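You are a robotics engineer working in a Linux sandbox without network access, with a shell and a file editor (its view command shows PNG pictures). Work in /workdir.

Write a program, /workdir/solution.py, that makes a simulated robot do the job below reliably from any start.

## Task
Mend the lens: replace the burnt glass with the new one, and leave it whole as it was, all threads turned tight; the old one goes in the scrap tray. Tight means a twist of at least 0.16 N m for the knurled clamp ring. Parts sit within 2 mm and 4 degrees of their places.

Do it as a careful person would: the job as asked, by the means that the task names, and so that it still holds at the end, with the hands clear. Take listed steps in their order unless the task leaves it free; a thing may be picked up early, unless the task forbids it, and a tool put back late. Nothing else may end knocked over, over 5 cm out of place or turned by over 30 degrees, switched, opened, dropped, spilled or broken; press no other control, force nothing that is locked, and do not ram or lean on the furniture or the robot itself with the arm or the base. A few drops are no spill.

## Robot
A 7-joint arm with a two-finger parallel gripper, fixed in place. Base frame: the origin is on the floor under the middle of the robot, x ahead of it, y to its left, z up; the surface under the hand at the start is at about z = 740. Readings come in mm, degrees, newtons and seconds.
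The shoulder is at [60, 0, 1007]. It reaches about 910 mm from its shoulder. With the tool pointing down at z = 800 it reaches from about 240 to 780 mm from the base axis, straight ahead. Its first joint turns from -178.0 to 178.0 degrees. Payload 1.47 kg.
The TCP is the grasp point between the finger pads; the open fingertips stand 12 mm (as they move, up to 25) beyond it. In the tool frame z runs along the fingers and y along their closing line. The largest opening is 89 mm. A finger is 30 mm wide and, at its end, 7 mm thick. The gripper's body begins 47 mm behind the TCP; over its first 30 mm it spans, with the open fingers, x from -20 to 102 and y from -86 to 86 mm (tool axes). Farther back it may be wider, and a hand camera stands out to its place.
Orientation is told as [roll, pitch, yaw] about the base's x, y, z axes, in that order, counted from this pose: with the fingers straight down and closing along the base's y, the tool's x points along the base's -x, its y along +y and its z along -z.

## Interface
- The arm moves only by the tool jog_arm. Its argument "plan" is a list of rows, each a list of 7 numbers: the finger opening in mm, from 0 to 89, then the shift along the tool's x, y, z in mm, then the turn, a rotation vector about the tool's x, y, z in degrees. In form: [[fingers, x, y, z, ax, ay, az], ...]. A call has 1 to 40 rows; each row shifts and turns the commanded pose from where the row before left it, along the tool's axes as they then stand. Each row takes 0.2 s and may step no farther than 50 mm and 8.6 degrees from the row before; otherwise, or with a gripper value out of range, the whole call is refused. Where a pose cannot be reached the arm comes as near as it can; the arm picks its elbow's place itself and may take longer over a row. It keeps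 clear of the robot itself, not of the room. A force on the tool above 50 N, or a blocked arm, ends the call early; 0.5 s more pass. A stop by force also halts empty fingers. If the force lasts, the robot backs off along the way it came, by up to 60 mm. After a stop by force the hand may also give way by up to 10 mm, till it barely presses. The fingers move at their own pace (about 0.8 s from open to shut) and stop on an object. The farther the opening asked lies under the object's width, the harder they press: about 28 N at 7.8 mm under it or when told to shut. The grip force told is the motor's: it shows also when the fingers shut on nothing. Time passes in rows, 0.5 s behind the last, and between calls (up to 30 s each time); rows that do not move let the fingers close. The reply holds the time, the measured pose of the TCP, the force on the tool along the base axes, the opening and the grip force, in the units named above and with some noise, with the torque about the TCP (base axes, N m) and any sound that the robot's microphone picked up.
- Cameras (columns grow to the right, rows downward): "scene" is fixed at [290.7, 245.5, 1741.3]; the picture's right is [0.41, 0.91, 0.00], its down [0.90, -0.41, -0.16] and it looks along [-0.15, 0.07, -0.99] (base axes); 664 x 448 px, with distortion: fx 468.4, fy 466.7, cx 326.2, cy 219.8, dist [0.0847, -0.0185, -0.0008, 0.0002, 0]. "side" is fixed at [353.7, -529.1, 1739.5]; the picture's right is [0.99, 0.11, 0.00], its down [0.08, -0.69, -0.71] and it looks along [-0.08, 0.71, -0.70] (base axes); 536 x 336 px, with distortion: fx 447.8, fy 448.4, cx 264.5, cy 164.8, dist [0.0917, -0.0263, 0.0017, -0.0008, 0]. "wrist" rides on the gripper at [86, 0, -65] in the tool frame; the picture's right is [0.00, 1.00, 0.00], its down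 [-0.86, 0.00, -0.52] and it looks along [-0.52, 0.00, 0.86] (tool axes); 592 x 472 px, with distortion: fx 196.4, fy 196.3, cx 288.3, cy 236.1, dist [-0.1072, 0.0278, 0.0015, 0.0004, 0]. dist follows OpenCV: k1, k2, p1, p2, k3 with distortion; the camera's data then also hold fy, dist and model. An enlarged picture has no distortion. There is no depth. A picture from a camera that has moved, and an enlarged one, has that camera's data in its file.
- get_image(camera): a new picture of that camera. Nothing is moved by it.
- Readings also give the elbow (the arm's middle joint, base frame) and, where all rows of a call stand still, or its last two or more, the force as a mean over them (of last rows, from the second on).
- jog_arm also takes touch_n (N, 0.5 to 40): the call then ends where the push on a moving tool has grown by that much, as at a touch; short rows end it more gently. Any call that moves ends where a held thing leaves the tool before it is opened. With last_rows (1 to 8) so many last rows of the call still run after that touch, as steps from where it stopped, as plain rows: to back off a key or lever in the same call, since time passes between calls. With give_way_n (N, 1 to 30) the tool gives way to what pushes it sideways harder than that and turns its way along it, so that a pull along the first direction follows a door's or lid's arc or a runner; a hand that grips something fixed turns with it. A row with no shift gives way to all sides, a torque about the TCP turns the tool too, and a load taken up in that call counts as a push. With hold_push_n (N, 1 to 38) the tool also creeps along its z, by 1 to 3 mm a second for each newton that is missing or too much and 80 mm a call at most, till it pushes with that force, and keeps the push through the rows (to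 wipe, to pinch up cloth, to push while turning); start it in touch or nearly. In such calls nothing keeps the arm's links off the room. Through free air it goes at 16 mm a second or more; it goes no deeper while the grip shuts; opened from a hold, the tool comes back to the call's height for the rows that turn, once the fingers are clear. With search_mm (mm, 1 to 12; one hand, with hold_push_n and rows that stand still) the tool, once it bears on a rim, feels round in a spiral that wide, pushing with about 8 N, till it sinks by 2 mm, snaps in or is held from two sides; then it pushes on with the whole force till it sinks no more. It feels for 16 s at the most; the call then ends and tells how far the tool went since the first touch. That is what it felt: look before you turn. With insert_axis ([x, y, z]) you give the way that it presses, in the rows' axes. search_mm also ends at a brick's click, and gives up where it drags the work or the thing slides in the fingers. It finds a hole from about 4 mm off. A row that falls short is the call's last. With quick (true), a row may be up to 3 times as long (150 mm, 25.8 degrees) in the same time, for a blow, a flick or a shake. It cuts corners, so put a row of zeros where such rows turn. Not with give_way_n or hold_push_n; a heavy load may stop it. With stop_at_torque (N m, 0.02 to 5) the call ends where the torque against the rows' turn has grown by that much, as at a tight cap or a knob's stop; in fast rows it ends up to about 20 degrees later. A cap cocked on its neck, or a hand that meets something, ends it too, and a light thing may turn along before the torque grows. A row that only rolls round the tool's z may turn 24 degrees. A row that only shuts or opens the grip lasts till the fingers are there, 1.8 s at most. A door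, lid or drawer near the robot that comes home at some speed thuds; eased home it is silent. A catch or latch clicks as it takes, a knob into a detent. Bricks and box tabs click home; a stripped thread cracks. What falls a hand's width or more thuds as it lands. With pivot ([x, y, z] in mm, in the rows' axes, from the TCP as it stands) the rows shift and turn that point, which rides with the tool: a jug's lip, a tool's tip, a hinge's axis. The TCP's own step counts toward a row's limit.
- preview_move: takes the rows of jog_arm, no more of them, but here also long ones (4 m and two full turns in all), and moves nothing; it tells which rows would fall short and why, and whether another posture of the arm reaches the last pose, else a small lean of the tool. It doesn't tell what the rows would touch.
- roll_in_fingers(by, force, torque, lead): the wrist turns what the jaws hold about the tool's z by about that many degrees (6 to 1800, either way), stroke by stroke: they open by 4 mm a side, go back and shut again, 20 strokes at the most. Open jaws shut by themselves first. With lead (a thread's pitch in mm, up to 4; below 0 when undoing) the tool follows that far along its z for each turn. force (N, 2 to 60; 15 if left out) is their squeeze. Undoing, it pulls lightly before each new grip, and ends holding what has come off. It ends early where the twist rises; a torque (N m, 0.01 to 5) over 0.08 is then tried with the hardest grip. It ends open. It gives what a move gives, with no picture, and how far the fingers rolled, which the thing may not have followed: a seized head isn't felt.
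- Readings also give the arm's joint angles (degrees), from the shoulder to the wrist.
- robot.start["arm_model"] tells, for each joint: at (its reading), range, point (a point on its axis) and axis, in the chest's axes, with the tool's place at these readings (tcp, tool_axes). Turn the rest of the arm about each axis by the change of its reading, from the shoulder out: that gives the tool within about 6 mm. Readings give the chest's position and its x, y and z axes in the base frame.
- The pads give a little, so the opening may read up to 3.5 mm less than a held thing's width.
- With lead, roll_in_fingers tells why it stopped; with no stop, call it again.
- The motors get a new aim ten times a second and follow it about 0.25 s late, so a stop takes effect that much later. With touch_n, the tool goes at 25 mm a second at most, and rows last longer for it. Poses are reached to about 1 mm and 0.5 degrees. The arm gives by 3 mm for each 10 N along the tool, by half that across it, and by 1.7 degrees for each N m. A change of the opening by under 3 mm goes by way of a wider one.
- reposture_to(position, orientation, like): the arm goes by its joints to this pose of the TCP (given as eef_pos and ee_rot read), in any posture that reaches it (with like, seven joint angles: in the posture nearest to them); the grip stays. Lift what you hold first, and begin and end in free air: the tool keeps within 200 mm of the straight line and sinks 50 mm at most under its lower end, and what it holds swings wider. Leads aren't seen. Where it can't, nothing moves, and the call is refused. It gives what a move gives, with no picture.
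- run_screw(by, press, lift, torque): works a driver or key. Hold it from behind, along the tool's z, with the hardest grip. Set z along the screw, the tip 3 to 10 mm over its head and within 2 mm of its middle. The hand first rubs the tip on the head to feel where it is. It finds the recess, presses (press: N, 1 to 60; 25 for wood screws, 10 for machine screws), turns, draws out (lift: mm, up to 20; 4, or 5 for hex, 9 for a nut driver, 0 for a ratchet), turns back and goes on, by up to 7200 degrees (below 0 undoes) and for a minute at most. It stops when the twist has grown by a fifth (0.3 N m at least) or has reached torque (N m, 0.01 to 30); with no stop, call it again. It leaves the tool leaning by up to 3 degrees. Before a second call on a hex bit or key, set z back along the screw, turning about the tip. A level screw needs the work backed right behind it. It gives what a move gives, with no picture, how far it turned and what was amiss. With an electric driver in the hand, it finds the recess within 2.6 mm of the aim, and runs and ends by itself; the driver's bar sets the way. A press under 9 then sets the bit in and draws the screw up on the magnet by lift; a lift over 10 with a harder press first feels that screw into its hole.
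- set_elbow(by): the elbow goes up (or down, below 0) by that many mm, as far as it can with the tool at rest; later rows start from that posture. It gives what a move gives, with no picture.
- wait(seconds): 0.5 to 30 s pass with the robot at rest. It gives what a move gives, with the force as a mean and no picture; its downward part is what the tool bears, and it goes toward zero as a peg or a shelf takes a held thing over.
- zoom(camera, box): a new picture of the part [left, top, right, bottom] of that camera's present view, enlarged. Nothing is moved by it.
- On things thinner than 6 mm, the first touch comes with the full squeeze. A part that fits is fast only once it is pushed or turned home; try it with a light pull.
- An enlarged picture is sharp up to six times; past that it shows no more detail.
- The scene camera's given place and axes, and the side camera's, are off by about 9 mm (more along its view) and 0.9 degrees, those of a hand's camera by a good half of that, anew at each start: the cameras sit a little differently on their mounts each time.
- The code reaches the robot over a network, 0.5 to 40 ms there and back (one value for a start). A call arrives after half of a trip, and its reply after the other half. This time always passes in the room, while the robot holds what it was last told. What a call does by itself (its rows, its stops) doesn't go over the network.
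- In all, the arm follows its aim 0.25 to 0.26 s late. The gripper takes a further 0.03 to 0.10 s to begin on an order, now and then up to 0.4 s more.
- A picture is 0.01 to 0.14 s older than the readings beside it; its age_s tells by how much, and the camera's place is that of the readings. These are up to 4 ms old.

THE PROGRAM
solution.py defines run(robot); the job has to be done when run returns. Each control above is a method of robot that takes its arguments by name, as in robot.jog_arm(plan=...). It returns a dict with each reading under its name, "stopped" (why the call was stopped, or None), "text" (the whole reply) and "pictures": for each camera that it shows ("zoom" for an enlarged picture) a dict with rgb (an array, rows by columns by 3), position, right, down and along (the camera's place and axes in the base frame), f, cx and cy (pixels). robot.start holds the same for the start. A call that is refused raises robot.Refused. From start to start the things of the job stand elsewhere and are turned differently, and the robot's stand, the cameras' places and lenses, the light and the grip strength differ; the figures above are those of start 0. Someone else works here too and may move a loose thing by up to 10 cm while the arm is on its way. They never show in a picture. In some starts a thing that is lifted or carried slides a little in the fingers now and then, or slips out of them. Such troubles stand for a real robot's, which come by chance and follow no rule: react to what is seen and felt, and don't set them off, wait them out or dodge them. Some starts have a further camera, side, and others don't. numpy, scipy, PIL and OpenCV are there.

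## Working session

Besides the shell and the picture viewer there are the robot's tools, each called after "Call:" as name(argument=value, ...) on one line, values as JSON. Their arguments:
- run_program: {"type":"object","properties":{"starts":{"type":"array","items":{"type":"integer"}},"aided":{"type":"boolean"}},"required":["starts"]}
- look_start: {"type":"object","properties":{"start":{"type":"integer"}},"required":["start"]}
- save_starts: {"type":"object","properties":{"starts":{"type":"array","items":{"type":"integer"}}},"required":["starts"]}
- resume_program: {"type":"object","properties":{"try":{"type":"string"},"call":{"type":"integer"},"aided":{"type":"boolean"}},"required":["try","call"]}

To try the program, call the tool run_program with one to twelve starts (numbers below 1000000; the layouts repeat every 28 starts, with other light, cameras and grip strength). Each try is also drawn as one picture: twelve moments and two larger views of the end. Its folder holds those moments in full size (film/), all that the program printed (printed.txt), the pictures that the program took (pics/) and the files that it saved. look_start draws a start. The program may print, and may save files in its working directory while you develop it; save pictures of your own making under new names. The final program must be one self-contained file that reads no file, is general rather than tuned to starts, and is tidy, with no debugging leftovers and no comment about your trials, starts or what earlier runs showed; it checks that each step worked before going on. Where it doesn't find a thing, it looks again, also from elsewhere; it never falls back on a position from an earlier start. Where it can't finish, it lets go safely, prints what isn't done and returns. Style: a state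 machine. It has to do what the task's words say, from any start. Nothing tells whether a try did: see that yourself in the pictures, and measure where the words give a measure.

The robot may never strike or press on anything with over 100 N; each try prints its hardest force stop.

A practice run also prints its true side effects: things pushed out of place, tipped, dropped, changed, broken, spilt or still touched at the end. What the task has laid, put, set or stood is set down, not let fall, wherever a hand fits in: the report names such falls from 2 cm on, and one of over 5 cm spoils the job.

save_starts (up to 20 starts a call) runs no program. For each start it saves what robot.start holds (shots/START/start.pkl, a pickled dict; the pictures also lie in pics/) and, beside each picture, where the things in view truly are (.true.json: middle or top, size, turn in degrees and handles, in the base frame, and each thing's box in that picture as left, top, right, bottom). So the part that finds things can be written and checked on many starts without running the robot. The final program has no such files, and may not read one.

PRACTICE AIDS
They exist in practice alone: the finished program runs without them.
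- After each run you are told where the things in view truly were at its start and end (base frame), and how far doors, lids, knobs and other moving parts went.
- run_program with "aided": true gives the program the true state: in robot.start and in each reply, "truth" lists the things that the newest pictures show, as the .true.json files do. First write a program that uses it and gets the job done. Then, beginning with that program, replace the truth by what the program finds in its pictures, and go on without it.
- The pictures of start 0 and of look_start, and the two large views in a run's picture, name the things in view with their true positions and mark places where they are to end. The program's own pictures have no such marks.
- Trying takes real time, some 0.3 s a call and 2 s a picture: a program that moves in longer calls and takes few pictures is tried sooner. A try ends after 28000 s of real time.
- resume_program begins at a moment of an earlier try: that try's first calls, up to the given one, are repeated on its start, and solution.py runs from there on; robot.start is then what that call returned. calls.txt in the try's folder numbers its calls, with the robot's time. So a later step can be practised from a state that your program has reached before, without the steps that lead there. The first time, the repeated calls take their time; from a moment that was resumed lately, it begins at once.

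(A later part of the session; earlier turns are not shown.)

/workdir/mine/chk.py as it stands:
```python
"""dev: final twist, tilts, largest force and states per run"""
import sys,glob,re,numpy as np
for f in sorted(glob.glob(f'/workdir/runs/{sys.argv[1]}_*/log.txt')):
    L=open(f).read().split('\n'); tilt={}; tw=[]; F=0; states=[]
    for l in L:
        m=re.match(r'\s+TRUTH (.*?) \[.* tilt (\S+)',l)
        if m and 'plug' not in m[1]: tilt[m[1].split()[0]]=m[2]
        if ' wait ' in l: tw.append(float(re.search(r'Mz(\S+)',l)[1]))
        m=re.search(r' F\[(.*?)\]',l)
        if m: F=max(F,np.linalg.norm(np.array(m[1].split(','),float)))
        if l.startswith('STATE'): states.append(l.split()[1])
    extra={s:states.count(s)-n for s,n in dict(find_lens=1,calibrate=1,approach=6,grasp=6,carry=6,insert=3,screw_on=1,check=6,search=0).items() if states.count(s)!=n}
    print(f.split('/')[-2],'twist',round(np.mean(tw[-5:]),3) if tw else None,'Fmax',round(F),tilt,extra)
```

Call:
run_program(starts=[218,219,220,221,222,223,224,225,226,227,733,737], aided=true)

```text
start 218: the program ran to its end; ended at 529 s after 266 calls; force stops 0; side effects: none; picture: runs/044_start218/film.png
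truly, at the start (base frame, mm): new glass middle [217.0, 578.0, 747.0], turned -67.0 degrees; green thrust ring middle [400.0, 583.0, 824.0], turned -45.0 degrees; knurled clamp ring middle [400.0, 583.0, 819.0], turned -45.0 degrees; burnt glass middle [400.0, 583.0, 814.0], turned -45.0 degrees; lens scrap top [530.0, 418.0, 744.0], turned -26.0 degrees
truly, at the end (base frame, mm): new glass middle [400.0, 583.0, 814.0], turned -60.0 degrees; green thrust ring middle [400.0, 583.0, 824.0], turned -46.0 degrees; knurled clamp ring middle [400.0, 583.0, 819.0], turned -115.0 degrees; burnt glass middle [530.0, 418.0, 751.0], turned -150.0 degrees; lens scrap top [530.0, 418.0, 744.0], turned -26.0 degrees; scrap tray middle [530.0, 418.0, 752.0], turned -26.0 degrees; lens leaflet middle [495.0, 727.0, 873.0], turned -44.0 degrees; rubber pad middle [265.0, 689.0, 744.0], turned -45.0 degrees
The clamp ring is set aside.
The thrust ring is set aside.
The burnt glass is laid in the scrap tray.
The new glass slipped out of the fingers.
The new glass is fitted to the lens.
The thrust ring is fitted to the lens.
The clamp ring is tight at 0.27 N m.
The clamp ring is fitted to the lens.
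The lens is mended.

start 219: the program ran to its end; ended at 499 s after 248 calls; force stops 0; side effects: none; picture: runs/044_start219/film.png
truly, at the start (base frame, mm): new glass middle [137.0, 558.0, 747.0], turned -104.0 degrees; green thrust ring middle [293.0, 548.0, 824.0], turned -45.0 degrees; knurled clamp ring middle [293.0, 548.0, 819.0], turned -45.0 degrees; burnt glass middle [293.0, 548.0, 814.0], turned -45.0 degrees; lens scrap top [431.0, 333.0, 744.0], turned -10.0 degrees; rubber pad middle [159.0, 654.0, 744.0], turned -45.0 degrees
truly, at the end (base frame, mm): new glass middle [293.0, 548.0, 814.0], turned -104.0 degrees; green thrust ring middle [293.0, 548.0, 824.0], turned -37.0 degrees; knurled clamp ring middle [293.0, 548.0, 819.0], turned -121.0 degrees; burnt glass middle [430.0, 331.0, 751.0], turned -135.0 degrees; lens scrap top [431.0, 333.0, 744.0], turned -10.0 degrees; scrap tray middle [431.0, 333.0, 752.0], turned -10.0 degrees; lens leaflet middle [402.0, 692.0, 873.0], turned -49.0 degrees
The clamp ring is set aside.
The thrust ring is set aside.
The burnt glass is laid in the scrap tray.
The new glass is fitted to the lens.
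The thrust ring is fitted to the lens.
The clamp ring is tight at 0.26 N m.
The clamp ring is fitted to the lens.
The lens is mended.

start 220: the program ran to its end; ended at 498 s after 258 calls; force stops 0; side effects: none; picture: runs/044_start220/film.png
truly, at the start (base frame, mm): new glass middle [254.0, 510.0, 755.0], turned -72.0 degrees; green thrust ring middle [400.0, 442.0, 824.0], turned -45.0 degrees; knurled clamp ring middle [400.0, 442.0, 819.0], turned -45.0 degrees; burnt glass middle [400.0, 442.0, 814.0], turned -45.0 degrees; lens scrap top [538.0, 240.0, 744.0], turned -34.0 degrees; scrap tray middle [538.0, 240.0, 752.0], turned -34.0 degrees
truly, at the end (base frame, mm): new glass middle [399.0, 442.0, 814.0], turned -71.0 degrees; green thrust ring middle [400.0, 443.0, 824.0], turned -45.0 degrees; knurled clamp ring middle [400.0, 442.0, 819.0], turned 44.0 degrees; burnt glass middle [536.0, 242.0, 751.0], turned -150.0 degrees; lens scrap top [538.0, 240.0, 744.0], turned -34.0 degrees; scrap tray middle [538.0, 240.0, 752.0], turned -34.0 degrees; lens leaflet middle [537.0, 544.0, 873.0], turned -44.0 degrees; rubber pad middle [234.0, 478.0, 744.0], turned -28.0 degrees
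The clamp ring is set aside.
The thrust ring is set aside.
The burnt glass is laid in the scrap tray.
The new glass is fitted to the lens.
The thrust ring is fitted to the lens.
The clamp ring is tight at 0.25 N m.
The clamp ring is fitted to the lens.
The lens is mended.

start 221: the program ran to its end; ended at 485 s after 244 calls; force stops 0; side effects: none; picture: runs/044_start221/film.png
truly, at the start (base frame, mm): new glass middle [319.0, 500.0, 747.0], turned -115.0 degrees; green thrust ring middle [435.0, 548.0, 824.0], turned -45.0 degrees; knurled clamp ring middle [435.0, 548.0, 819.0], turned -45.0 degrees; burnt glass middle [435.0, 548.0, 814.0], turned -45.0 degrees; lens scrap top [540.0, 356.0, 744.0], turned -37.0 degrees; red plug middle [-189.0, 699.0, 747.0], turned 135.0 degrees
truly, at the end (base frame, mm): new glass middle [435.0, 547.0, 814.0], turned -113.0 degrees; green thrust ring middle [435.0, 548.0, 824.0], turned -45.0 degrees; knurled clamp ring middle [435.0, 548.0, 819.0], turned 144.0 degrees; burnt glass middle [538.0, 356.0, 751.0], turned -150.0 degrees; lens scrap top [540.0, 356.0, 744.0], turned -37.0 degrees; scrap tray middle [540.0, 356.0, 752.0], turned -37.0 degrees; lens leaflet middle [553.0, 686.0, 873.0], turned -47.0 degrees; rubber pad middle [301.0, 654.0, 744.0], turned -45.0 degrees
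The clamp ring is set aside.
The thrust ring is set aside.
The burnt glass is laid in the scrap tray.
The new glass is fitted to the lens.
The thrust ring is fitted to the lens.
The clamp ring is tight at 0.25 N m.
The clamp ring is fitted to the lens.
The lens is mended.

start 222: the program ran to its end; ended at 536 s after 296 calls; force stops 0; side effects: none; picture: runs/044_start222/film.png
truly, at the start (base frame, mm): new glass middle [246.0, 314.0, 747.0], turned 136.0 degrees; green thrust ring middle [258.0, 442.0, 824.0], turned -45.0 degrees; knurled clamp ring middle [258.0, 442.0, 819.0], turned -45.0 degrees; burnt glass middle [258.0, 442.0, 814.0], turned -45.0 degrees; lens scrap top [399.0, 227.0, 744.0], turned -59.0 degrees; lens leaflet middle [426.0, 517.0, 873.0], turned -50.0 degrees; scrap tray middle [399.0, 227.0, 752.0], turned -59.0 degrees; rubber pad middle [124.0, 548.0, 744.0], turned -45.0 degrees
truly, at the end (base frame, mm): new glass middle [258.0, 443.0, 814.0], turned 136.0 degrees; green thrust ring middle [258.0, 442.0, 824.0], turned -45.0 degrees; knurled clamp ring middle [258.0, 442.0, 819.0], turned -20.0 degrees; burnt glass middle [398.0, 230.0, 751.0], turned 166.0 degrees; lens scrap top [399.0, 227.0, 744.0], turned -59.0 degrees; scrap tray middle [399.0, 227.0, 752.0], turned -59.0 degrees; lens leaflet middle [426.0, 517.0, 873.0], turned -50.0 degrees; rubber pad middle [124.0, 548.0, 744.0], turned -45.0 degrees
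The clamp ring is set aside.
The thrust ring is set aside.
The burnt glass is laid in the scrap tray.
The new glass is fitted to the lens.
The thrust ring is fitted to the lens.
The clamp ring is tight at 0.26 N m.
The clamp ring is fitted to the lens.
The lens is mended.

start 223: the program ran to its end; ended at 506 s after 247 calls; force stops 0; side effects: none; picture: runs/044_start223/film.png
truly, at the start (base frame, mm): new glass middle [57.0, 557.0, 747.0], turned -86.0 degrees; green thrust ring middle [293.0, 477.0, 824.0], turned -45.0 degrees; knurled clamp ring middle [293.0, 477.0, 819.0], turned -45.0 degrees; burnt glass middle [293.0, 477.0, 814.0], turned -45.0 degrees; lens scrap top [477.0, 252.0, 744.0], turned -57.0 degrees; scrap tray middle [477.0, 252.0, 752.0], turned -57.0 degrees
truly, at the end (base frame, mm): new glass middle [293.0, 477.0, 814.0], turned -89.0 degrees; green thrust ring middle [293.0, 477.0, 824.0], turned -45.0 degrees; knurled clamp ring middle [293.0, 477.0, 819.0], turned -92.0 degrees; burnt glass middle [478.0, 254.0, 751.0], turned -179.0 degrees; lens scrap top [477.0, 252.0, 744.0], turned -57.0 degrees; scrap tray middle [477.0, 252.0, 752.0], turned -57.0 degrees; lens leaflet middle [371.0, 633.0, 873.0], turned -38.0 degrees
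The clamp ring is set aside.
The thrust ring is set aside.
The burnt glass is laid in the scrap tray.
The new glass is fitted to the lens.
The thrust ring is fitted to the lens.
The clamp ring is tight at 0.25 N m.
The clamp ring is fitted to the lens.
The lens is mended.

start 224: the program ran to its end; ended at 474 s after 245 calls; force stops 0; side effects: none; picture: runs/044_start224/film.png
truly, at the start (base frame, mm): new glass middle [302.0, 377.0, 753.0], turned -122.0 degrees; green thrust ring middle [258.0, 442.0, 824.0], turned -45.0 degrees; knurled clamp ring middle [258.0, 442.0, 819.0], turned -45.0 degrees; burnt glass middle [258.0, 442.0, 814.0], turned -45.0 degrees; lens scrap top [379.0, 178.0, 744.0], turned -26.0 degrees; lens leaflet middle [334.0, 603.0, 873.0], turned -43.0 degrees; scrap tray middle [379.0, 178.0, 752.0], turned -26.0 degrees; rubber pad middle [124.0, 548.0, 744.0], turned -45.0 degrees
truly, at the end (base frame, mm): new glass middle [258.0, 442.0, 814.0], turned -122.0 degrees; green thrust ring middle [258.0, 442.0, 824.0], turned -40.0 degrees; knurled clamp ring middle [258.0, 442.0, 819.0], turned -117.0 degrees; burnt glass middle [380.0, 179.0, 751.0], turned -150.0 degrees; lens scrap top [379.0, 178.0, 744.0], turned -26.0 degrees; scrap tray middle [379.0, 178.0, 752.0], turned -26.0 degrees
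The clamp ring is set aside.
The thrust ring is set aside.
The burnt glass is laid in the scrap tray.
The new glass is fitted to the lens.
The thrust ring is fitted to the lens.
The clamp ring is tight at 0.26 N m.
The clamp ring is fitted to the lens.
The lens is mended.

start 225: the program ran to its end; ended at 502 s after 245 calls; force stops 0; side effects: none; picture: runs/044_start225/film.png
truly, at the start (base frame, mm): new glass middle [98.0, 655.0, 752.0], turned 87.0 degrees; green thrust ring middle [223.0, 477.0, 824.0], turned -45.0 degrees; knurled clamp ring middle [223.0, 477.0, 819.0], turned -45.0 degrees; burnt glass middle [223.0, 477.0, 814.0], turned -45.0 degrees; lens scrap top [273.0, 272.0, 744.0], turned -48.0 degrees; scrap tray middle [273.0, 272.0, 752.0], turned -48.0 degrees; lens leaflet middle [353.0, 607.0, 873.0], turned -45.0 degrees; rubber pad middle [88.0, 583.0, 744.0], turned -45.0 degrees
truly, at the end (base frame, mm): new glass middle [223.0, 477.0, 814.0], turned 87.0 degrees; green thrust ring middle [222.0, 477.0, 824.0], turned -45.0 degrees; knurled clamp ring middle [223.0, 477.0, 819.0], turned -34.0 degrees; burnt glass middle [272.0, 273.0, 751.0], turned -45.0 degrees; lens scrap top [273.0, 272.0, 744.0], turned -48.0 degrees; scrap tray middle [273.0, 272.0, 752.0], turned -48.0 degrees; lens leaflet middle [353.0, 607.0, 873.0], turned -45.0 degrees; rubber pad middle [88.0, 583.0, 744.0], turned -45.0 degrees
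The clamp ring is set aside.
The thrust ring is set aside.
The burnt glass is laid in the scrap tray.
The new glass is fitted to the lens.
The thrust ring is set aside.
The new glass is fitted to the lens.
The thrust ring is fitted to the lens.
The clamp ring is tight at 0.25 N m.
The clamp ring is fitted to the lens.
The lens is mended.

start 226: the program ran to its end; ended at 483 s after 251 calls; force stops 0; side effects: none; picture: runs/044_start226/film.png
truly, at the start (base frame, mm): new glass middle [259.0, 463.0, 747.0], turned 38.0 degrees; green thrust ring middle [293.0, 548.0, 824.0], turned -45.0 degrees; knurled clamp ring middle [293.0, 548.0, 819.0], turned -45.0 degrees; burnt glass middle [293.0, 548.0, 814.0], turned -45.0 degrees; lens scrap top [375.0, 388.0, 744.0], turned -20.0 degrees
truly, at the end (base frame, mm): new glass middle [294.0, 548.0, 814.0], turned 38.0 degrees; green thrust ring middle [293.0, 548.0, 824.0], turned -39.0 degrees; knurled clamp ring middle [293.0, 548.0, 819.0], turned 147.0 degrees; burnt glass middle [373.0, 386.0, 751.0], turned -149.0 degrees; lens scrap top [375.0, 388.0, 744.0], turned -20.0 degrees; scrap tray middle [375.0, 388.0, 752.0], turned -20.0 degrees; lens leaflet middle [445.0, 651.0, 873.0], turned -46.0 degrees; rubber pad middle [159.0, 654.0, 744.0], turned -45.0 degrees
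The clamp ring is set aside.
The thrust ring is set aside.
The burnt glass is laid in the scrap tray.
The new glass is fitted to the lens.
The thrust ring is fitted to the lens.
The clamp ring is tight at 0.27 N m.
The clamp ring is fitted to the lens.
The lens is mended.

start 227: the program ran to its end; ended at 488 s after 259 calls; force stops 0; side effects: none; picture: runs/044_start227/film.png
truly, at the start (base frame, mm): new glass middle [249.0, 527.0, 747.0], turned -143.0 degrees; green thrust ring middle [329.0, 583.0, 824.0], turned -45.0 degrees; knurled clamp ring middle [329.0, 583.0, 819.0], turned -45.0 degrees; burnt glass middle [329.0, 583.0, 814.0], turned -45.0 degrees; lens scrap top [447.0, 411.0, 744.0], turned -74.0 degrees; yellow sensor middle [721.0, -57.0, 766.0], turned 135.0 degrees; yellow sensor middle [764.0, -14.0, 766.0], turned 135.0 degrees; scrap tray middle [447.0, 411.0, 752.0], turned -74.0 degrees
truly, at the end (base frame, mm): new glass middle [329.0, 584.0, 814.0], turned -143.0 degrees; green thrust ring middle [329.0, 583.0, 824.0], turned -45.0 degrees; knurled clamp ring middle [329.0, 583.0, 819.0], turned 152.0 degrees; burnt glass middle [446.0, 412.0, 751.0], turned -45.0 degrees; lens scrap top [447.0, 411.0, 744.0], turned -74.0 degrees; scrap tray middle [447.0, 411.0, 752.0], turned -74.0 degrees; lens leaflet middle [411.0, 762.0, 873.0], turned -43.0 degrees; rubber pad middle [194.0, 689.0, 744.0], turned -45.0 degrees
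The clamp ring is set aside.
The thrust ring is set aside.
The burnt glass is laid in the scrap tray.
The new glass is fitted to the lens.
The thrust ring is fitted to the lens.
The clamp ring is tight at 0.29 N m.
The clamp ring is fitted to the lens.
The lens is mended.

start 733: the program ran to its end; ended at 496 s after 255 calls; force stops 0; side effects: none; picture: runs/044_start733/film.png
truly, at the start (base frame, mm): new glass middle [438.0, 401.0, 754.0], turned 142.0 degrees; green thrust ring middle [364.0, 407.0, 824.0], turned -45.0 degrees; knurled clamp ring middle [364.0, 407.0, 819.0], turned -45.0 degrees; burnt glass middle [364.0, 407.0, 814.0], turned -45.0 degrees; lens scrap top [506.0, 201.0, 744.0], turned -59.0 degrees; rubber pad middle [230.0, 513.0, 744.0], turned -45.0 degrees; lens leaflet middle [508.0, 533.0, 873.0], turned -45.0 degrees; scrap tray middle [506.0, 201.0, 752.0], turned -59.0 degrees
truly, at the end (base frame, mm): new glass middle [364.0, 407.0, 814.0], turned 142.0 degrees; green thrust ring middle [364.0, 407.0, 824.0], turned -45.0 degrees; knurled clamp ring middle [364.0, 407.0, 819.0], turned 99.0 degrees; burnt glass middle [507.0, 203.0, 751.0], turned 174.0 degrees; lens scrap top [506.0, 201.0, 744.0], turned -59.0 degrees; scrap tray middle [506.0, 201.0, 752.0], turned -59.0 degrees; lens leaflet middle [508.0, 533.0, 873.0], turned -45.0 degrees; rubber pad middle [230.0, 513.0, 744.0], turned -45.0 degrees
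The clamp ring is set aside.
The thrust ring is set aside.
The burnt glass is laid in the scrap tray.
The new glass is fitted to the lens.
The thrust ring is fitted to the lens.
The clamp ring is tight at 0.25 N m.
The clamp ring is fitted to the lens.
The lens is mended.

start 737: the program ran to its end; ended at 478 s after 235 calls; force stops 0; side effects: none; picture: runs/044_start737/film.png
truly, at the start (base frame, mm): new glass middle [153.0, 550.0, 752.0], turned -37.0 degrees; green thrust ring middle [293.0, 477.0, 824.0], turned -45.0 degrees; knurled clamp ring middle [293.0, 477.0, 819.0], turned -45.0 degrees; burnt glass middle [293.0, 477.0, 814.0], turned -45.0 degrees; lens scrap top [523.0, 289.0, 744.0], turned -29.0 degrees; scrap tray middle [523.0, 289.0, 752.0], turned -29.0 degrees; lens leaflet middle [397.0, 636.0, 873.0], turned -42.0 degrees; rubber pad middle [183.0, 603.0, 744.0], turned -71.0 degrees
truly, at the end (base frame, mm): new glass middle [294.0, 477.0, 814.0], turned -37.0 degrees; green thrust ring middle [294.0, 477.0, 824.0], turned -51.0 degrees; knurled clamp ring middle [293.0, 477.0, 819.0], turned -90.0 degrees; burnt glass middle [514.0, 285.0, 751.0], turned -145.0 degrees; lens scrap top [523.0, 289.0, 744.0], turned -29.0 degrees; scrap tray middle [523.0, 289.0, 752.0], turned -29.0 degrees; lens leaflet middle [397.0, 636.0, 873.0], turned -42.0 degrees
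The clamp ring is set aside.
The thrust ring is set aside.
The burnt glass slipped out of the fingers.
The burnt glass is laid in the scrap tray.
The new glass is fitted to the lens.
The thrust ring is fitted to the lens.
The clamp ring is tight at 0.26 N m.
The clamp ring is fitted to the lens.
The lens is mended.
```

```bash
cd /workdir/mine; ls; cat build.sh; python3 chk.py 044 | tail -40
```

```text
a.png
b.png
bak
build.sh
chk.py
devlib.py
ed.py
ev.sh
final_v1.py
final_v2.py
final_v3.py
fl.py
fs.py
inj.sh
lg.sh
lib0.py
m.py
p1.py
p2.py
p3.py
p4.py
probe.py
sm.py
start_any.pkl
t1.py
t10.py
t11.py
t12.py
t13.py
t14.py
t15.py
t16.py
t17.py
t18.py
t19.py
t2.py
t3.py
t4.py
t5.py
t6.py
t7.py
t8.py
t9.py
tail.py
v0.py
vis.py
#!/bin/bash
cd /workdir/mine; cat p1.py p2.py p3.py p4.py > vis.py
if [ "$1" = final ]; then cp vis.py ../solution.py; else cat vis.py tail.py > ../solution.py; fi
python3 -c "import ast;ast.parse(open('/workdir/solution.py').read())"; python3 -m pyflakes vis.py 2>/dev/null; wc -l vis.py
044_start218 twist 0.266 Fmax 15 {'knurled': '0', 'green': '0', 'burnt': '0', 'new': '1'} {'approach': 2, 'grasp': 1, 'carry': 1, 'search': 2}
044_start219 twist 0.256 Fmax 10 {'knurled': '0', 'green': '0', 'burnt': '0', 'new': '0'} {}
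044_start220 twist 0.25 Fmax 5 {'knurled': '0', 'green': '1', 'burnt': '0', 'new': '1'} {'approach': 1}
044_start221 twist 0.254 Fmax 7 {'knurled': '0', 'green': '0', 'burnt': '0', 'new': '0'} {}
044_start222 twist 0.256 Fmax 6 {'knurled': '0', 'green': '0', 'burnt': '0', 'new': '0'} {'approach': 2, 'grasp': 1, 'search': 1}
044_start223 twist 0.254 Fmax 7 {'knurled': '0', 'green': '0', 'burnt': '0', 'new': '1'} {}
044_start224 twist 0.262 Fmax 6 {'knurled': '0', 'green': '0', 'burnt': '0', 'new': '1'} {}
044_start225 twist 0.252 Fmax 4 {'knurled': '0', 'green': '0', 'burnt': '0', 'new': '0'} {'approach': 3, 'search': 1}
044_start226 twist 0.27 Fmax 4 {'knurled': '0', 'green': '0', 'burnt': '0', 'new': '0'} {}
044_start227 twist 0.29 Fmax 10 {'yellow': '0', 'knurled': '0', 'green': '0', 'burnt': '0', 'new': '0'} {}
044_start733 twist 0.252 Fmax 6 {'knurled': '0', 'green': '0', 'burnt': '0', 'new': '0'} {}
044_start737 twist 0.26 Fmax 5 {'knurled': '0', 'green': '0', 'burnt': '0', 'new': '0'} {'approach': 1, 'check': -1, 'search': 1}
```

```bash
cd /workdir/mine; ./build.sh final; cp ../solution.py final_v4.py; wc ../solution.py; md5sum ../solution.py final_v*.py
```

```text
1560 vis.py
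 1560  9386 77227 ../solution.py
e37746a301e855b8251ac6e3eb4665d5  ../solution.py
9782e055fa4a2f7630730ee5362d5faa  final_v1.py
3c1803a627341096fe0fa226fa6c79ef  final_v2.py
fbb33f043531829c123abae1b51c6d81  final_v3.py
e37746a301e855b8251ac6e3eb4665d5  final_v4.py
```

```bash
cd /workdir/mine; sed -n 1,480p ../solution.py
```

```text
"""Replaces the burnt cover glass of the scan lens.

The hand camera is first calibrated on the lens itself. Every part is then found by fitting
its rims to enlarged pictures: where it lies, how it sits in the fingers and how it ends up.
Lengths are in mm, angles in degrees, forces in N and torques in N m, all in the base frame.
"""
from collections import Counter, deque
from contextlib import suppress
from dataclasses import dataclass
from enum import Enum, auto
from functools import lru_cache
from itertools import chain, product

import cv2
import numpy as np
from scipy.ndimage import maximum_filter1d
from scipy.optimize import least_squares
from scipy.spatial.transform import Rotation

UP = np.array([0.0, 0.0, 1.0])
NOMINAL_BENCH = 740.0


@dataclass(frozen=True)
class Part:
    """A round part. Its own origin is the middle of its top face, and z runs up its axis."""
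    name: str
    radius: float
    height: float
    seat: float      # height of its top over the bench when the lens is whole
    sunk: float      # how far it has to rise from there to be clear of the lens
    bite: float      # how far the fingertips reach down its side
    waist: float     # how far down the middle of its outer wall lies
    walls: tuple     # its body, as tubes: (inner radius, outer radius, low z, high z)
    rims: tuple      # its round edges: (radius, z, weight as seen from above, and from below)

    @property
    def is_glass(self):
        """A glass is the same either way up."""
        return self.walls == CELL_WALLS


PANE_DEPTH = 6.0
CELL_WALLS = ((19.5, 23.0, -15.0, 0.0),)
CELL_RIMS = ((23.0, -0.5, 1, 0.3), (19.5, -0.5, 1, 0.3), (23.0, -14.5, 0.3, 1), (19.5, -14.5, 0.3, 1))
NEW_GLASS = Part("new glass", 23.0, 15.0, 81.0, 5.0, 8.5, 7.5, CELL_WALLS, CELL_RIMS)
OLD_GLASS = Part("burnt glass", 23.0, 15.0, 81.0, 5.0, 8.5, 7.5, CELL_WALLS, CELL_RIMS)
THRUST_RING = Part("thrust ring", 23.0, 15.0, 91.0, 5.0, 8.0, 5.0,
                   ((16.0, 23.0, -10.0, 0.0), (16.0, 19.0, -15.0, -10.0)),
                   ((23.1, -0.6, 1, 1), (16.1, -0.6, 1, 1), (23.2, -9.5, 1, 1), (16.1, -14.5, 1, 1),
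                    (19.0, -14.5, 0.5, 1)))
CLAMP_RING = Part("clamp ring", 30.0, 32.0, 95.0, 28.0, 21.0, 16.0,
                  ((17.5, 30.0, -4.0, 0.0), (27.0, 30.0, -32.0, -4.0)),
                  ((29.9, -0.5, 1, 0.5), (17.9, -0.5, 1, 1), (30.2, -31.5, 0.3, 0), (29.7, -31.5, 0, 1),
                   (26.5, -31.5, 0.3, 1)))


def unit(v):
    return v / np.linalg.norm(v, axis=-1, keepdims=True)


def heading(angle):
    return np.array([np.cos(np.radians(angle)), np.sin(np.radians(angle)), 0.0])


def turn(rotvec):
    return Rotation.from_rotvec(rotvec, degrees=True).as_matrix()


def rotvec_of(rotation):
    return Rotation.from_matrix(rotation).as_rotvec(degrees=True)


def angle_between(a, b):
    return np.degrees(np.arccos(np.clip(a @ b, -1.0, 1.0)))


def angle_about(a, b, axis):
    """The turn about an axis from one vector to another, both at right angles to it."""
    return np.degrees(np.arctan2(np.cross(a, b) @ axis, a @ b))


def across(axis):
    """Two unit vectors at right angles to an axis and to each other."""
    first = unit(np.cross(axis, np.eye(3)[np.argmin(np.abs(axis))]))
    return first, np.cross(axis, first)


def spokes(axis, count):
    """Unit vectors evenly spread round an axis."""
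    first, second = across(axis)
    theta = np.linspace(0, 2 * np.pi, count, endpoint=False)[:, None]
    return np.cos(theta) * first + np.sin(theta) * second


def swing(a, b):
    """The shortest turn that takes one unit vector to another."""
    normal = np.cross(a, b)
    size = np.linalg.norm(normal)
    return turn(angle_between(a, b) * (normal / size if size > 1e-9 else across(a)[0]))


# ---------------------------------------------------------------------------- pictures

class Picture:
    """A picture and its camera. mount: the camera's shift and turn from its given pose."""

    def __init__(self, data, mount=np.zeros(6)):
        self.rgb = np.asarray(data["rgb"], np.float32)
        self.size = np.array(self.rgb.shape[1::-1])
        self.focal = np.array([data["f"], data.get("fy") or data["f"]], float)
        self.middle = np.array([data["cx"], data["cy"]], float)
        self.distortion = data.get("dist")
        self.given_place = np.array(data["position"], float)
        self.given_axes = np.array([data["right"], data["down"], data["along"]], float).T
        self.remount(mount)

    def remount(self, mount):
        self.place = self.given_place + self.given_axes @ mount[:3]
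        self.axes = self.given_axes @ turn(mount[3:])

    def project(self, points):
        ray = (points - self.place) @ self.axes
        flat = ray[..., :2] / np.maximum(ray[..., 2:], 1e-3)
        if self.distortion is not None:
            k1, k2, p1, p2, k3 = self.distortion
            x, y = np.moveaxis(np.clip(flat, -2.5, 2.5), -1, 0)
            r2 = x * x + y * y
            gain = 1 + r2 * (k1 + r2 * (k2 + r2 * k3))
            flat = np.stack([x * gain + 2 * p1 * x * y + p2 * (r2 + 2 * x * x),
                             y * gain + p1 * (r2 + 2 * y * y) + 2 * p2 * x * y], -1)
        return flat * self.focal + self.middle

    def shows(self, pixels, margin=1.0):
        return ((pixels >= margin) & (pixels <= self.size - 1 - margin)).all(-1)

    def pixels_per_mm(self, point):
        return self.focal[0] / ((point - self.place) @ self.axes[:, 2])


def sample(image, pixels):
    pixels = pixels.astype(np.float32)
    return cv2.remap(image, pixels[..., 0], pixels[..., 1], cv2.INTER_LINEAR,
                     borderMode=cv2.BORDER_REPLICATE)


# ---------------------------------------------------------------------------- colours from above

def log_colours(rgb):
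    """Redness, yellowness and brightness, as logarithms, so that a colour cast only shifts them."""
    logs = np.log(rgb + 4.0)
    return np.stack([logs[..., 0] - logs[..., 1], logs[..., 1] - logs[..., 2], logs[..., 1]], -1)


def bench_colour(picture):
    """The colour of the wooden bench in a wide picture."""
    colours = log_colours(picture.rgb[::3, ::3]).reshape(-1, 3)
    red, yellow, bright = colours.T
    warm = colours[(red > 0.08) & (red < 0.5) & (yellow > 0.22) & (yellow < 0.8) & (bright > 3.8)]
    if len(warm) < 50:
        return np.array([0.25, 0.42, 4.75])
    return np.median(warm[warm[:, 1] >= np.percentile(warm[:, 1], 40)], axis=0)


class TopView:
    """A picture redrawn as seen from straight above on a level plane, sorted by colour."""

    def __init__(self, picture, middle, half, z, step=2.0, wood=None, hidden=None):
        self.step, self.z = step, z
        ticks = np.arange(-half, half + step / 2, step)
        x, y = np.meshgrid(middle[0] + ticks, middle[1] + ticks)
        self.points = np.stack([x, y, np.full_like(x, z)], -1)
        pixels = picture.project(self.points)
        self.seen = picture.shows(pixels) & ((self.points - picture.place) @ picture.axes[:, 2] > 20)
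        if hidden is not None:
            self.seen &= sample(hidden, pixels) == 0
        wood = bench_colour(picture) if wood is None else wood
        red, yellow, self.bright = np.moveaxis(log_colours(sample(picture.rgb, pixels)) - wood, -1, 0)
        self.greyness = np.clip(-(0.2 * red + 0.32 * yellow) / 0.142, 0, 1) * (np.abs(red + 0.1) < 0.3)
        self.wood = self.seen & (np.abs(red) < 0.1) & (np.abs(yellow) < 0.15)
        self.grey = self.seen & (self.greyness > 0.55)
        self.red = self.seen & (red > 0.15) & (red - yellow > 0.45)
        self.green = self.seen & (red < -0.6)
        self.greenish = self.seen & (red < -0.4)
        self.dark = self.seen & (self.bright < -0.45) & (red < 0.3)

    def ring_mean(self, values, inner, outer):
        """At every place, the mean of the values between two radii round it."""
        reach = int(np.ceil(outer / self.step))
        radius = np.hypot(*np.mgrid[-reach:reach + 1, -reach:reach + 1]) * self.step
        kernel = ((radius >= inner) & (radius <= outer)).astype(np.float32)
        return cv2.filter2D(values.astype(np.float32), -1, kernel / kernel.sum(),
                            borderType=cv2.BORDER_CONSTANT)

    def peaks(self, score, least, count=4, apart=25.0):
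        """The places of the best scores, as (score, point), the best first."""
        score, found = score.copy(), []
        while len(found) < count and score.max() >= least:
            index = np.unravel_index(score.argmax(), score.shape)
            found.append((float(score[index]), self.points[index]))
            score[np.linalg.norm(self.points - self.points[index], axis=-1) < apart] = -np.inf
        return found

    def best_rectangle(self, inside, outside, size, near, reach, border=10.0):
        """The rectangle of that size, near a point, which best has `inside` within and `outside` round it.

        Gives its score (2 at best), its middle and the heading of its first side.
        """
        half = np.array(size) / 2
        cells, spare = int((np.linalg.norm(half) + border) / self.step) + 1, int(reach / self.step)
        dy, dx = np.mgrid[-cells:cells + 1, -cells:cells + 1] * self.step
        middle = tuple((near - self.points[0, 0])[:2] / self.step)
        patches = [cv2.getRectSubPix(values.astype(np.float32), (2 * (cells + spare) + 1,) * 2, middle)
                   for values in (inside, outside)]
        best = (-np.inf, None, None)
        for angle in np.arange(0, 90 if size[0] == size[1] else 180, 1.5):
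            cos, sin, _ = heading(angle)
            beyond = np.maximum(np.abs(dx * cos + dy * sin) - half[0], np.abs(dy * cos - dx * sin) - half[1])
            within = np.clip(0.5 - beyond / self.step, 0, 1)
            score = sum(cv2.matchTemplate(patch, (zone / zone.sum()).astype(np.float32), cv2.TM_CCORR)
                        for patch, zone in zip(patches, (within, (1 - within) * (beyond <= border))))
            row, column = np.unravel_index(score.argmax(), score.shape)
            if score[row, column] > best[0]:
                shift = (np.array([column, row]) - spare) * self.step
                best = (float(score[row, column]), np.append(near[:2] + shift, self.z), angle)
        return best


def spot_lens(picture, bench):
    """Places that look like the lens's top: a black ring round green and the amber of burnt glass."""
    z = bench + CLAMP_RING.seat
    along = picture.axes[:, 2]
    if along[2] > -0.2:
        return []
    view = TopView(picture, picture.place + along * (z - picture.place[2]) / along[2], 600, z, step=1.5)
    amber = view.seen & (view.greyness < 0.45) & ~view.greenish & ~view.red & (view.bright > -0.7)
    score = (view.ring_mean(view.dark, 20, 28) ** 2
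             * np.minimum(view.ring_mean(amber, 0, 15) / 0.25, 1)
             * np.minimum(0.3 + view.ring_mean(view.greenish, 0, 19) / 0.15, 1))
    return view.peaks(score, 0.3)


# ---------------------------------------------------------------------------- fitting rims

LEAST_SUPPORT = 0.42    # the share of a part's outline that must lie on edges where the part is expected
SURE_SUPPORT = 0.58     # and where it is not
CLEAR_SUPPORT = 0.75    # the share above which nothing else need be tried


@dataclass
class Pose:
    """Where a part is: the middle of its top face and its axis, with how well pictures bear it out."""
    centre: np.ndarray
    axis: np.ndarray
    support: float = 0.0

    @property
    def tilt(self):
        return angle_between(self.axis, UP)


def middle_of(part, pose):
    return pose.centre - part.height / 2 * pose.axis


def half_height(part, axis):
    return part.radius * np.hypot(axis[0], axis[1]) + part.height / 2 * abs(axis[2])


def foot_of(part, pose):
    """The point under a part's middle that is level with its lowest edge."""
    return middle_of(part, pose) - half_height(part, pose.axis) * UP


def resting(part, foot, axis):
    """The pose of a part with that foot and axis."""
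    return Pose(foot + half_height(part, axis) * UP + part.height / 2 * axis, axis)


def ways_to_lie(part, foot):
    """Sets of poses that a part may have come to rest in: upright, upside down, leaning and on its side."""
    def tilted(tilt, count):
        return [resting(part, foot, turn(tilt * spoke) @ UP) for spoke in spokes(UP, count)]

    ups = (1,) if part.is_glass else (1, -1)
    flat = [[resting(part, foot + lift * UP, up * UP) for lift in (0, 7)] + tilted(90 - 75 * up, 8) for up in ups]
    leaning = [tilted(90 - 55 * up, 10) + tilted(90 - 30 * up, 14) for up in ups]
    return flat + [tilted(90, 24)] + leaning


def is_edge_on(part, pose, eye):
    """Whether a part is seen so nearly from its side that any straight edge would pass for its rims."""
    return abs(unit(eye - middle_of(part, pose)) @ pose.axis) < 0.3


def outline(part, pose, eye, count=60):
    """The part's edges that an eye sees: offsets from its centre, tangents and weights."""
    frame = np.stack([*across(pose.axis), pose.axis], 1)
    eye = (eye - pose.centre) @ frame
    theta = np.linspace(0, 2 * np.pi, count, endpoint=False)
    cos, sin, zero = np.cos(theta), np.sin(theta), np.zeros(count)
    points = [np.stack([r * cos, r * sin, zero + z], 1) for r, z, _, _ in part.rims]
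    tangents = [np.stack([-sin, cos, zero], 1)] * len(part.rims)
    weights = [zero + (above if eye[2] > -part.height / 2 else below) for _, _, above, below in part.rims]
    off_axis = np.hypot(eye[0], eye[1])
    for _, outer, low, high in part.walls:
        if off_axis > 2 * outer:
            z = np.arange(low + 1.5, high - 1, 2.5)
            for side in (-1, 1):
                angle = np.arctan2(eye[1], eye[0]) + side * np.arccos(outer / off_axis)
                points.append(np.stack([0 * z + outer * np.cos(angle), 0 * z + outer * np.sin(angle), z], 1))
                tangents.append(np.tile(UP, (len(z), 1)))
                weights.append(0 * z + 0.3)
    points, tangents, weights = map(np.concatenate, (points, tangents, weights))
    rays = points[:, None] + unit(eye - points)[:, None] * np.arange(1.5, 66, 1.5)[:, None]
    radius, z = np.hypot(rays[..., 0], rays[..., 1]), rays[..., 2]
    free = weights > 0
    for inner, outer, low, high in part.walls:
        free &= ~((radius > inner + 0.3) & (radius < outer - 0.3) & (z > low + 0.2) & (z < high - 0.4)).any(1)
    return points[free] @ frame.T, tangents[free] @ frame.T, weights[free]


def image_normals(picture, points, tangents):
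    pixels = picture.project(points)
    along = picture.project(points + 0.1 * tangents) - pixels
    return pixels, unit(along + 1e-9)[:, ::-1] * [1, -1]


def contrast_image(picture, scale, blur):
    """The picture with its dark tones lifted, so that edges count alike in light and shade."""
    image = np.sqrt(picture.rgb + 4.0) * 16
    if scale < 1:
        image = cv2.resize(image, None, fx=scale, fy=scale, interpolation=cv2.INTER_AREA)
    return cv2.GaussianBlur(image, (0, 0), blur)


def slide_match(picture, part, guesses, reach):
    """Slides each guessed pose, level if it is seen from above, to where its outline best meets edges."""
    scale = min(1.0, 1.4 / picture.pixels_per_mm(guesses[0].centre))
    image = contrast_image(picture, scale, 0.8)
    gx, gy = (cv2.Sobel(image, -1, *order, ksize=3) / 8 for order in ((1, 0), (0, 1)))
    strength = np.array([np.linalg.norm(gx * np.cos(a) + gy * np.sin(a), axis=2)
                         for a in np.arange(8) * np.pi / 8])
    strength = np.maximum(strength - 0.6 * np.roll(strength, 4, axis=0), 0)
    strength = strength / (strength + 8.0)
    span = int(reach * scale * picture.pixels_per_mm(guesses[0].centre)) + 1
    pad = 2 * span + 1
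    strength = np.pad(strength, ((0, 0), (pad, pad), (pad, pad)))
    results = []
    for guess in guesses:
        offsets, tangents, weights = outline(part, guess, picture.place, 48)
        pixels, normals = image_normals(picture, guess.centre + offsets, tangents)
        corners = np.round((pixels + 0.5) * scale - 0.5).astype(int) + pad - span
        corners = np.clip(corners, 0, np.array(strength.shape[:0:-1]) - pad)
        channels = np.round(np.arctan2(normals[:, 1], normals[:, 0]) * 8 / np.pi).astype(int) % 8
        total = np.zeros((pad, pad), np.float32)
        for (x, y), channel, weight in zip(corners, channels, weights):
            total += weight * strength[channel, y:y + pad, x:x + pad]
        row, column = np.unravel_index(total.argmax(), total.shape)
        pixel = picture.project(guess.centre) + (np.array([column, row]) - span) / scale
        ray = picture.axes @ np.append((pixel - picture.middle) / picture.focal, 1)
        plane = UP if unit(ray)[2] < -0.45 else unit(ray)
        centre = picture.place + ray * ((guess.centre - picture.place) @ plane) / (ray @ plane)
        results.append(Pose(centre, guess.axis, total.max() / weights.sum()))
    return sorted(results, key=lambda pose: -pose.support)


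class Edges:
    """The edges of a picture nearest to a part's outline, within `reach` mm of it."""

    def __init__(self, picture, image, part, pose, reach):
        offsets, tangents, weights = outline(part, pose, picture.place)
        pixels, normals = image_normals(picture, pose.centre + offsets, tangents)
        self.picture, self.offsets, self.normals = picture, offsets, normals
        self.scale = picture.pixels_per_mm(pose.centre)
        steps = np.arange(-1, 1.001, 0.5 / max(reach * self.scale, 1.5))
        shifts = (np.arange(len(steps) + 4) - (len(steps) + 3) / 2) * 0.5
        colours = sample(image, pixels[:, None] + shifts[:, None] * normals[:, None])
        slope = np.linalg.norm(colours[:, 2:] - colours[:, :-2], axis=2)
        shifts, rows = shifts[1:-1], np.arange(len(pixels))
        crest = (slope[:, 1:-1] >= slope[:, :-2]) & (slope[:, 1:-1] >= slope[:, 2:])
        k = (slope[:, 1:-1] * crest * (1 - 0.4 * (shifts[1:-1] / shifts[-1]) ** 2)).argmax(1) + 1
        before, peak, after = slope[rows, k - 1], slope[rows, k], slope[rows, k + 1]
        shift = shifts[k] + np.clip(0.25 * (before - after) / np.minimum(before - 2 * peak + after, -1e-6), -0.5, 0.5)
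        self.pixels = pixels + shift[:, None] * normals
        clear = np.clip((peak - 2.0) / 8.0, 0, 1) * crest[rows, k - 1] * picture.shows(pixels, 3)
        self.weights = weights * clear
        self.support = (self.weights * (np.abs(shift) < max(0.35 * self.scale, 0.8))).sum() / weights.sum()

    def misses(self, centre, rotation=np.eye(3)):
        """How far, in mm, the outline at that pose lies from the edges."""
        gap = self.picture.project(centre + self.offsets @ rotation.T) - self.pixels
        return (gap * self.normals).sum(1) / self.scale * self.weights


def refine(picture, part, pose, level):
    """The pose, near the given one, whose outline lies on the picture's edges. level: its axis stays as it is."""
    image = contrast_image(picture, 1, 0.9)
    for reach in (1.5, 1.0, 0.7, 0.5):
        edges = Edges(picture, image, part, pose, reach)
        hinges = np.array(across(pose.axis)) * (not level)

        def misses(x):
            return np.append(edges.misses(pose.centre + x[:3], turn(x[3:] @ hinges)), 0.02 * x)

        x = least_squares(misses, np.zeros(5), loss="cauchy", f_scale=0.25 * reach, max_nfev=12).x
        pose = Pose(pose.centre + x[:3], turn(x[3:] @ hinges) @ pose.axis)
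    pose.support = Edges(picture, image, part, pose, 0.6).support
    return pose


def fit_part(picture, part, guesses, reach, level=False):
    """The best pose of a part in an enlarged picture, from guesses that are up to `reach` mm off."""
    expected = guesses[0].axis

    def is_telling(pose):
        return (reach <= 10 and angle_between(pose.axis, expected) < 20) or not is_edge_on(part, pose, picture.place)

    guesses = list(filter(is_telling, guesses)) or guesses[:1]
    matches = [slide_match(picture, part, [match], 3)[0] for match in slide_match(picture, part, guesses, reach)[:3]]
    poses = [refine(picture, part, match, level) for match in matches]
    best = max(poses, key=lambda pose: pose.support)
    if 0.4 < best.support < CLEAR_SUPPORT:   # it may have caught the wrong one of two rims that lie close together
        poses += [refine(picture, part, Pose(best.centre + side * shift, best.axis), level)
                  for shift in (picture.axes * [2, 2, 4]).T for side in (-1, 1)]
    for pose in poses:
        pose.support *= is_telling(pose)
    return max(poses, key=lambda pose: pose.support)


def face_colours(picture, part, pose, radii, depth=0.0):
    """The colours, as log_colours gives them, along circles on the end of a part that faces the camera."""
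    middle = middle_of(part, pose)
    facing = pose.axis * np.sign((picture.place - middle) @ pose.axis)
    points = middle + (part.height / 2 - depth) * facing + np.multiply.outer(radii, spokes(facing, 36))
    return log_colours(sample(picture.rgb, picture.project(points))).reshape(-1, 3)


def looks_like(part, picture, pose, unknown):
    """Whether the thing at that pose has the colours of the part. unknown: it might be the other glass."""
    inner, outer, _, _ = part.walls[0 if (picture.place - pose.centre) @ pose.axis > 0 else -1]
    rim = np.median(face_colours(picture, part, pose, (inner + outer) / 2 + np.array([-0.5, 0.5])), axis=0)
    if part is THRUST_RING:
        return rim[0] < -0.3
    if part is CLAMP_RING:
        return abs(rim[0]) < 0.3 and rim[2] < 4.8
    red, yellow, _ = (face_colours(picture, part, pose, [7, 9, 11], PANE_DEPTH) - rim).T
    amber = np.percentile(red * (yellow > 0.15) * (red < 0.45), 65)
    right_pane = amber > 0.13 if part is OLD_GLASS else amber < 0.16
    return abs(rim[0]) < 0.3 and rim[2] > 4.3 and (right_pane or not unknown)


def solve_mount(pictures, poses, top):
    """The hand camera's error on its mount, and the lens's top, from views of the clamp ring.

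    poses: the ring as fitted in each picture alone. top: the height of the ring, as it was felt.
    A round thing seen from above cannot show a turn of the camera about the upright, so none is allowed.
    """
    upright = UP @ pictures[0].given_axes
    images = [contrast_image(picture, 1, 0.9) for picture in pictures]
    x = np.concatenate([np.zeros(6), np.mean([pose.centre for pose in poses], axis=0)])
    for reach in (0.7, 1.0, 0.7):
        edges = [Edges(picture, image, CLAMP_RING, pose, reach)
                 for picture, image, pose in zip(pictures, images, poses)]

        def misses(x):
            for picture in pictures:
                picture.remount(x[:6])
            priors = [x[:3] / 10, x[3:6] / 0.8, [100 * x[3:6] @ upright, 10 * (x[8] - top)]]
            return np.concatenate([e.misses(x[6:]) for e in edges] + priors)

        x = least_squares(misses, x).x
        x = least_squares(misses, x, loss="soft_l1", f_scale=0.15).x
        misses(x)
        poses = [Pose(x[6:], UP)] * len(pictures)
    support = np.mean([Edges(picture, image, CLAMP_RING, poses[0], 0.6).support
                       for picture, image in zip(pictures, images)])
    return x[:6], Pose(x[6:], UP, support)
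```

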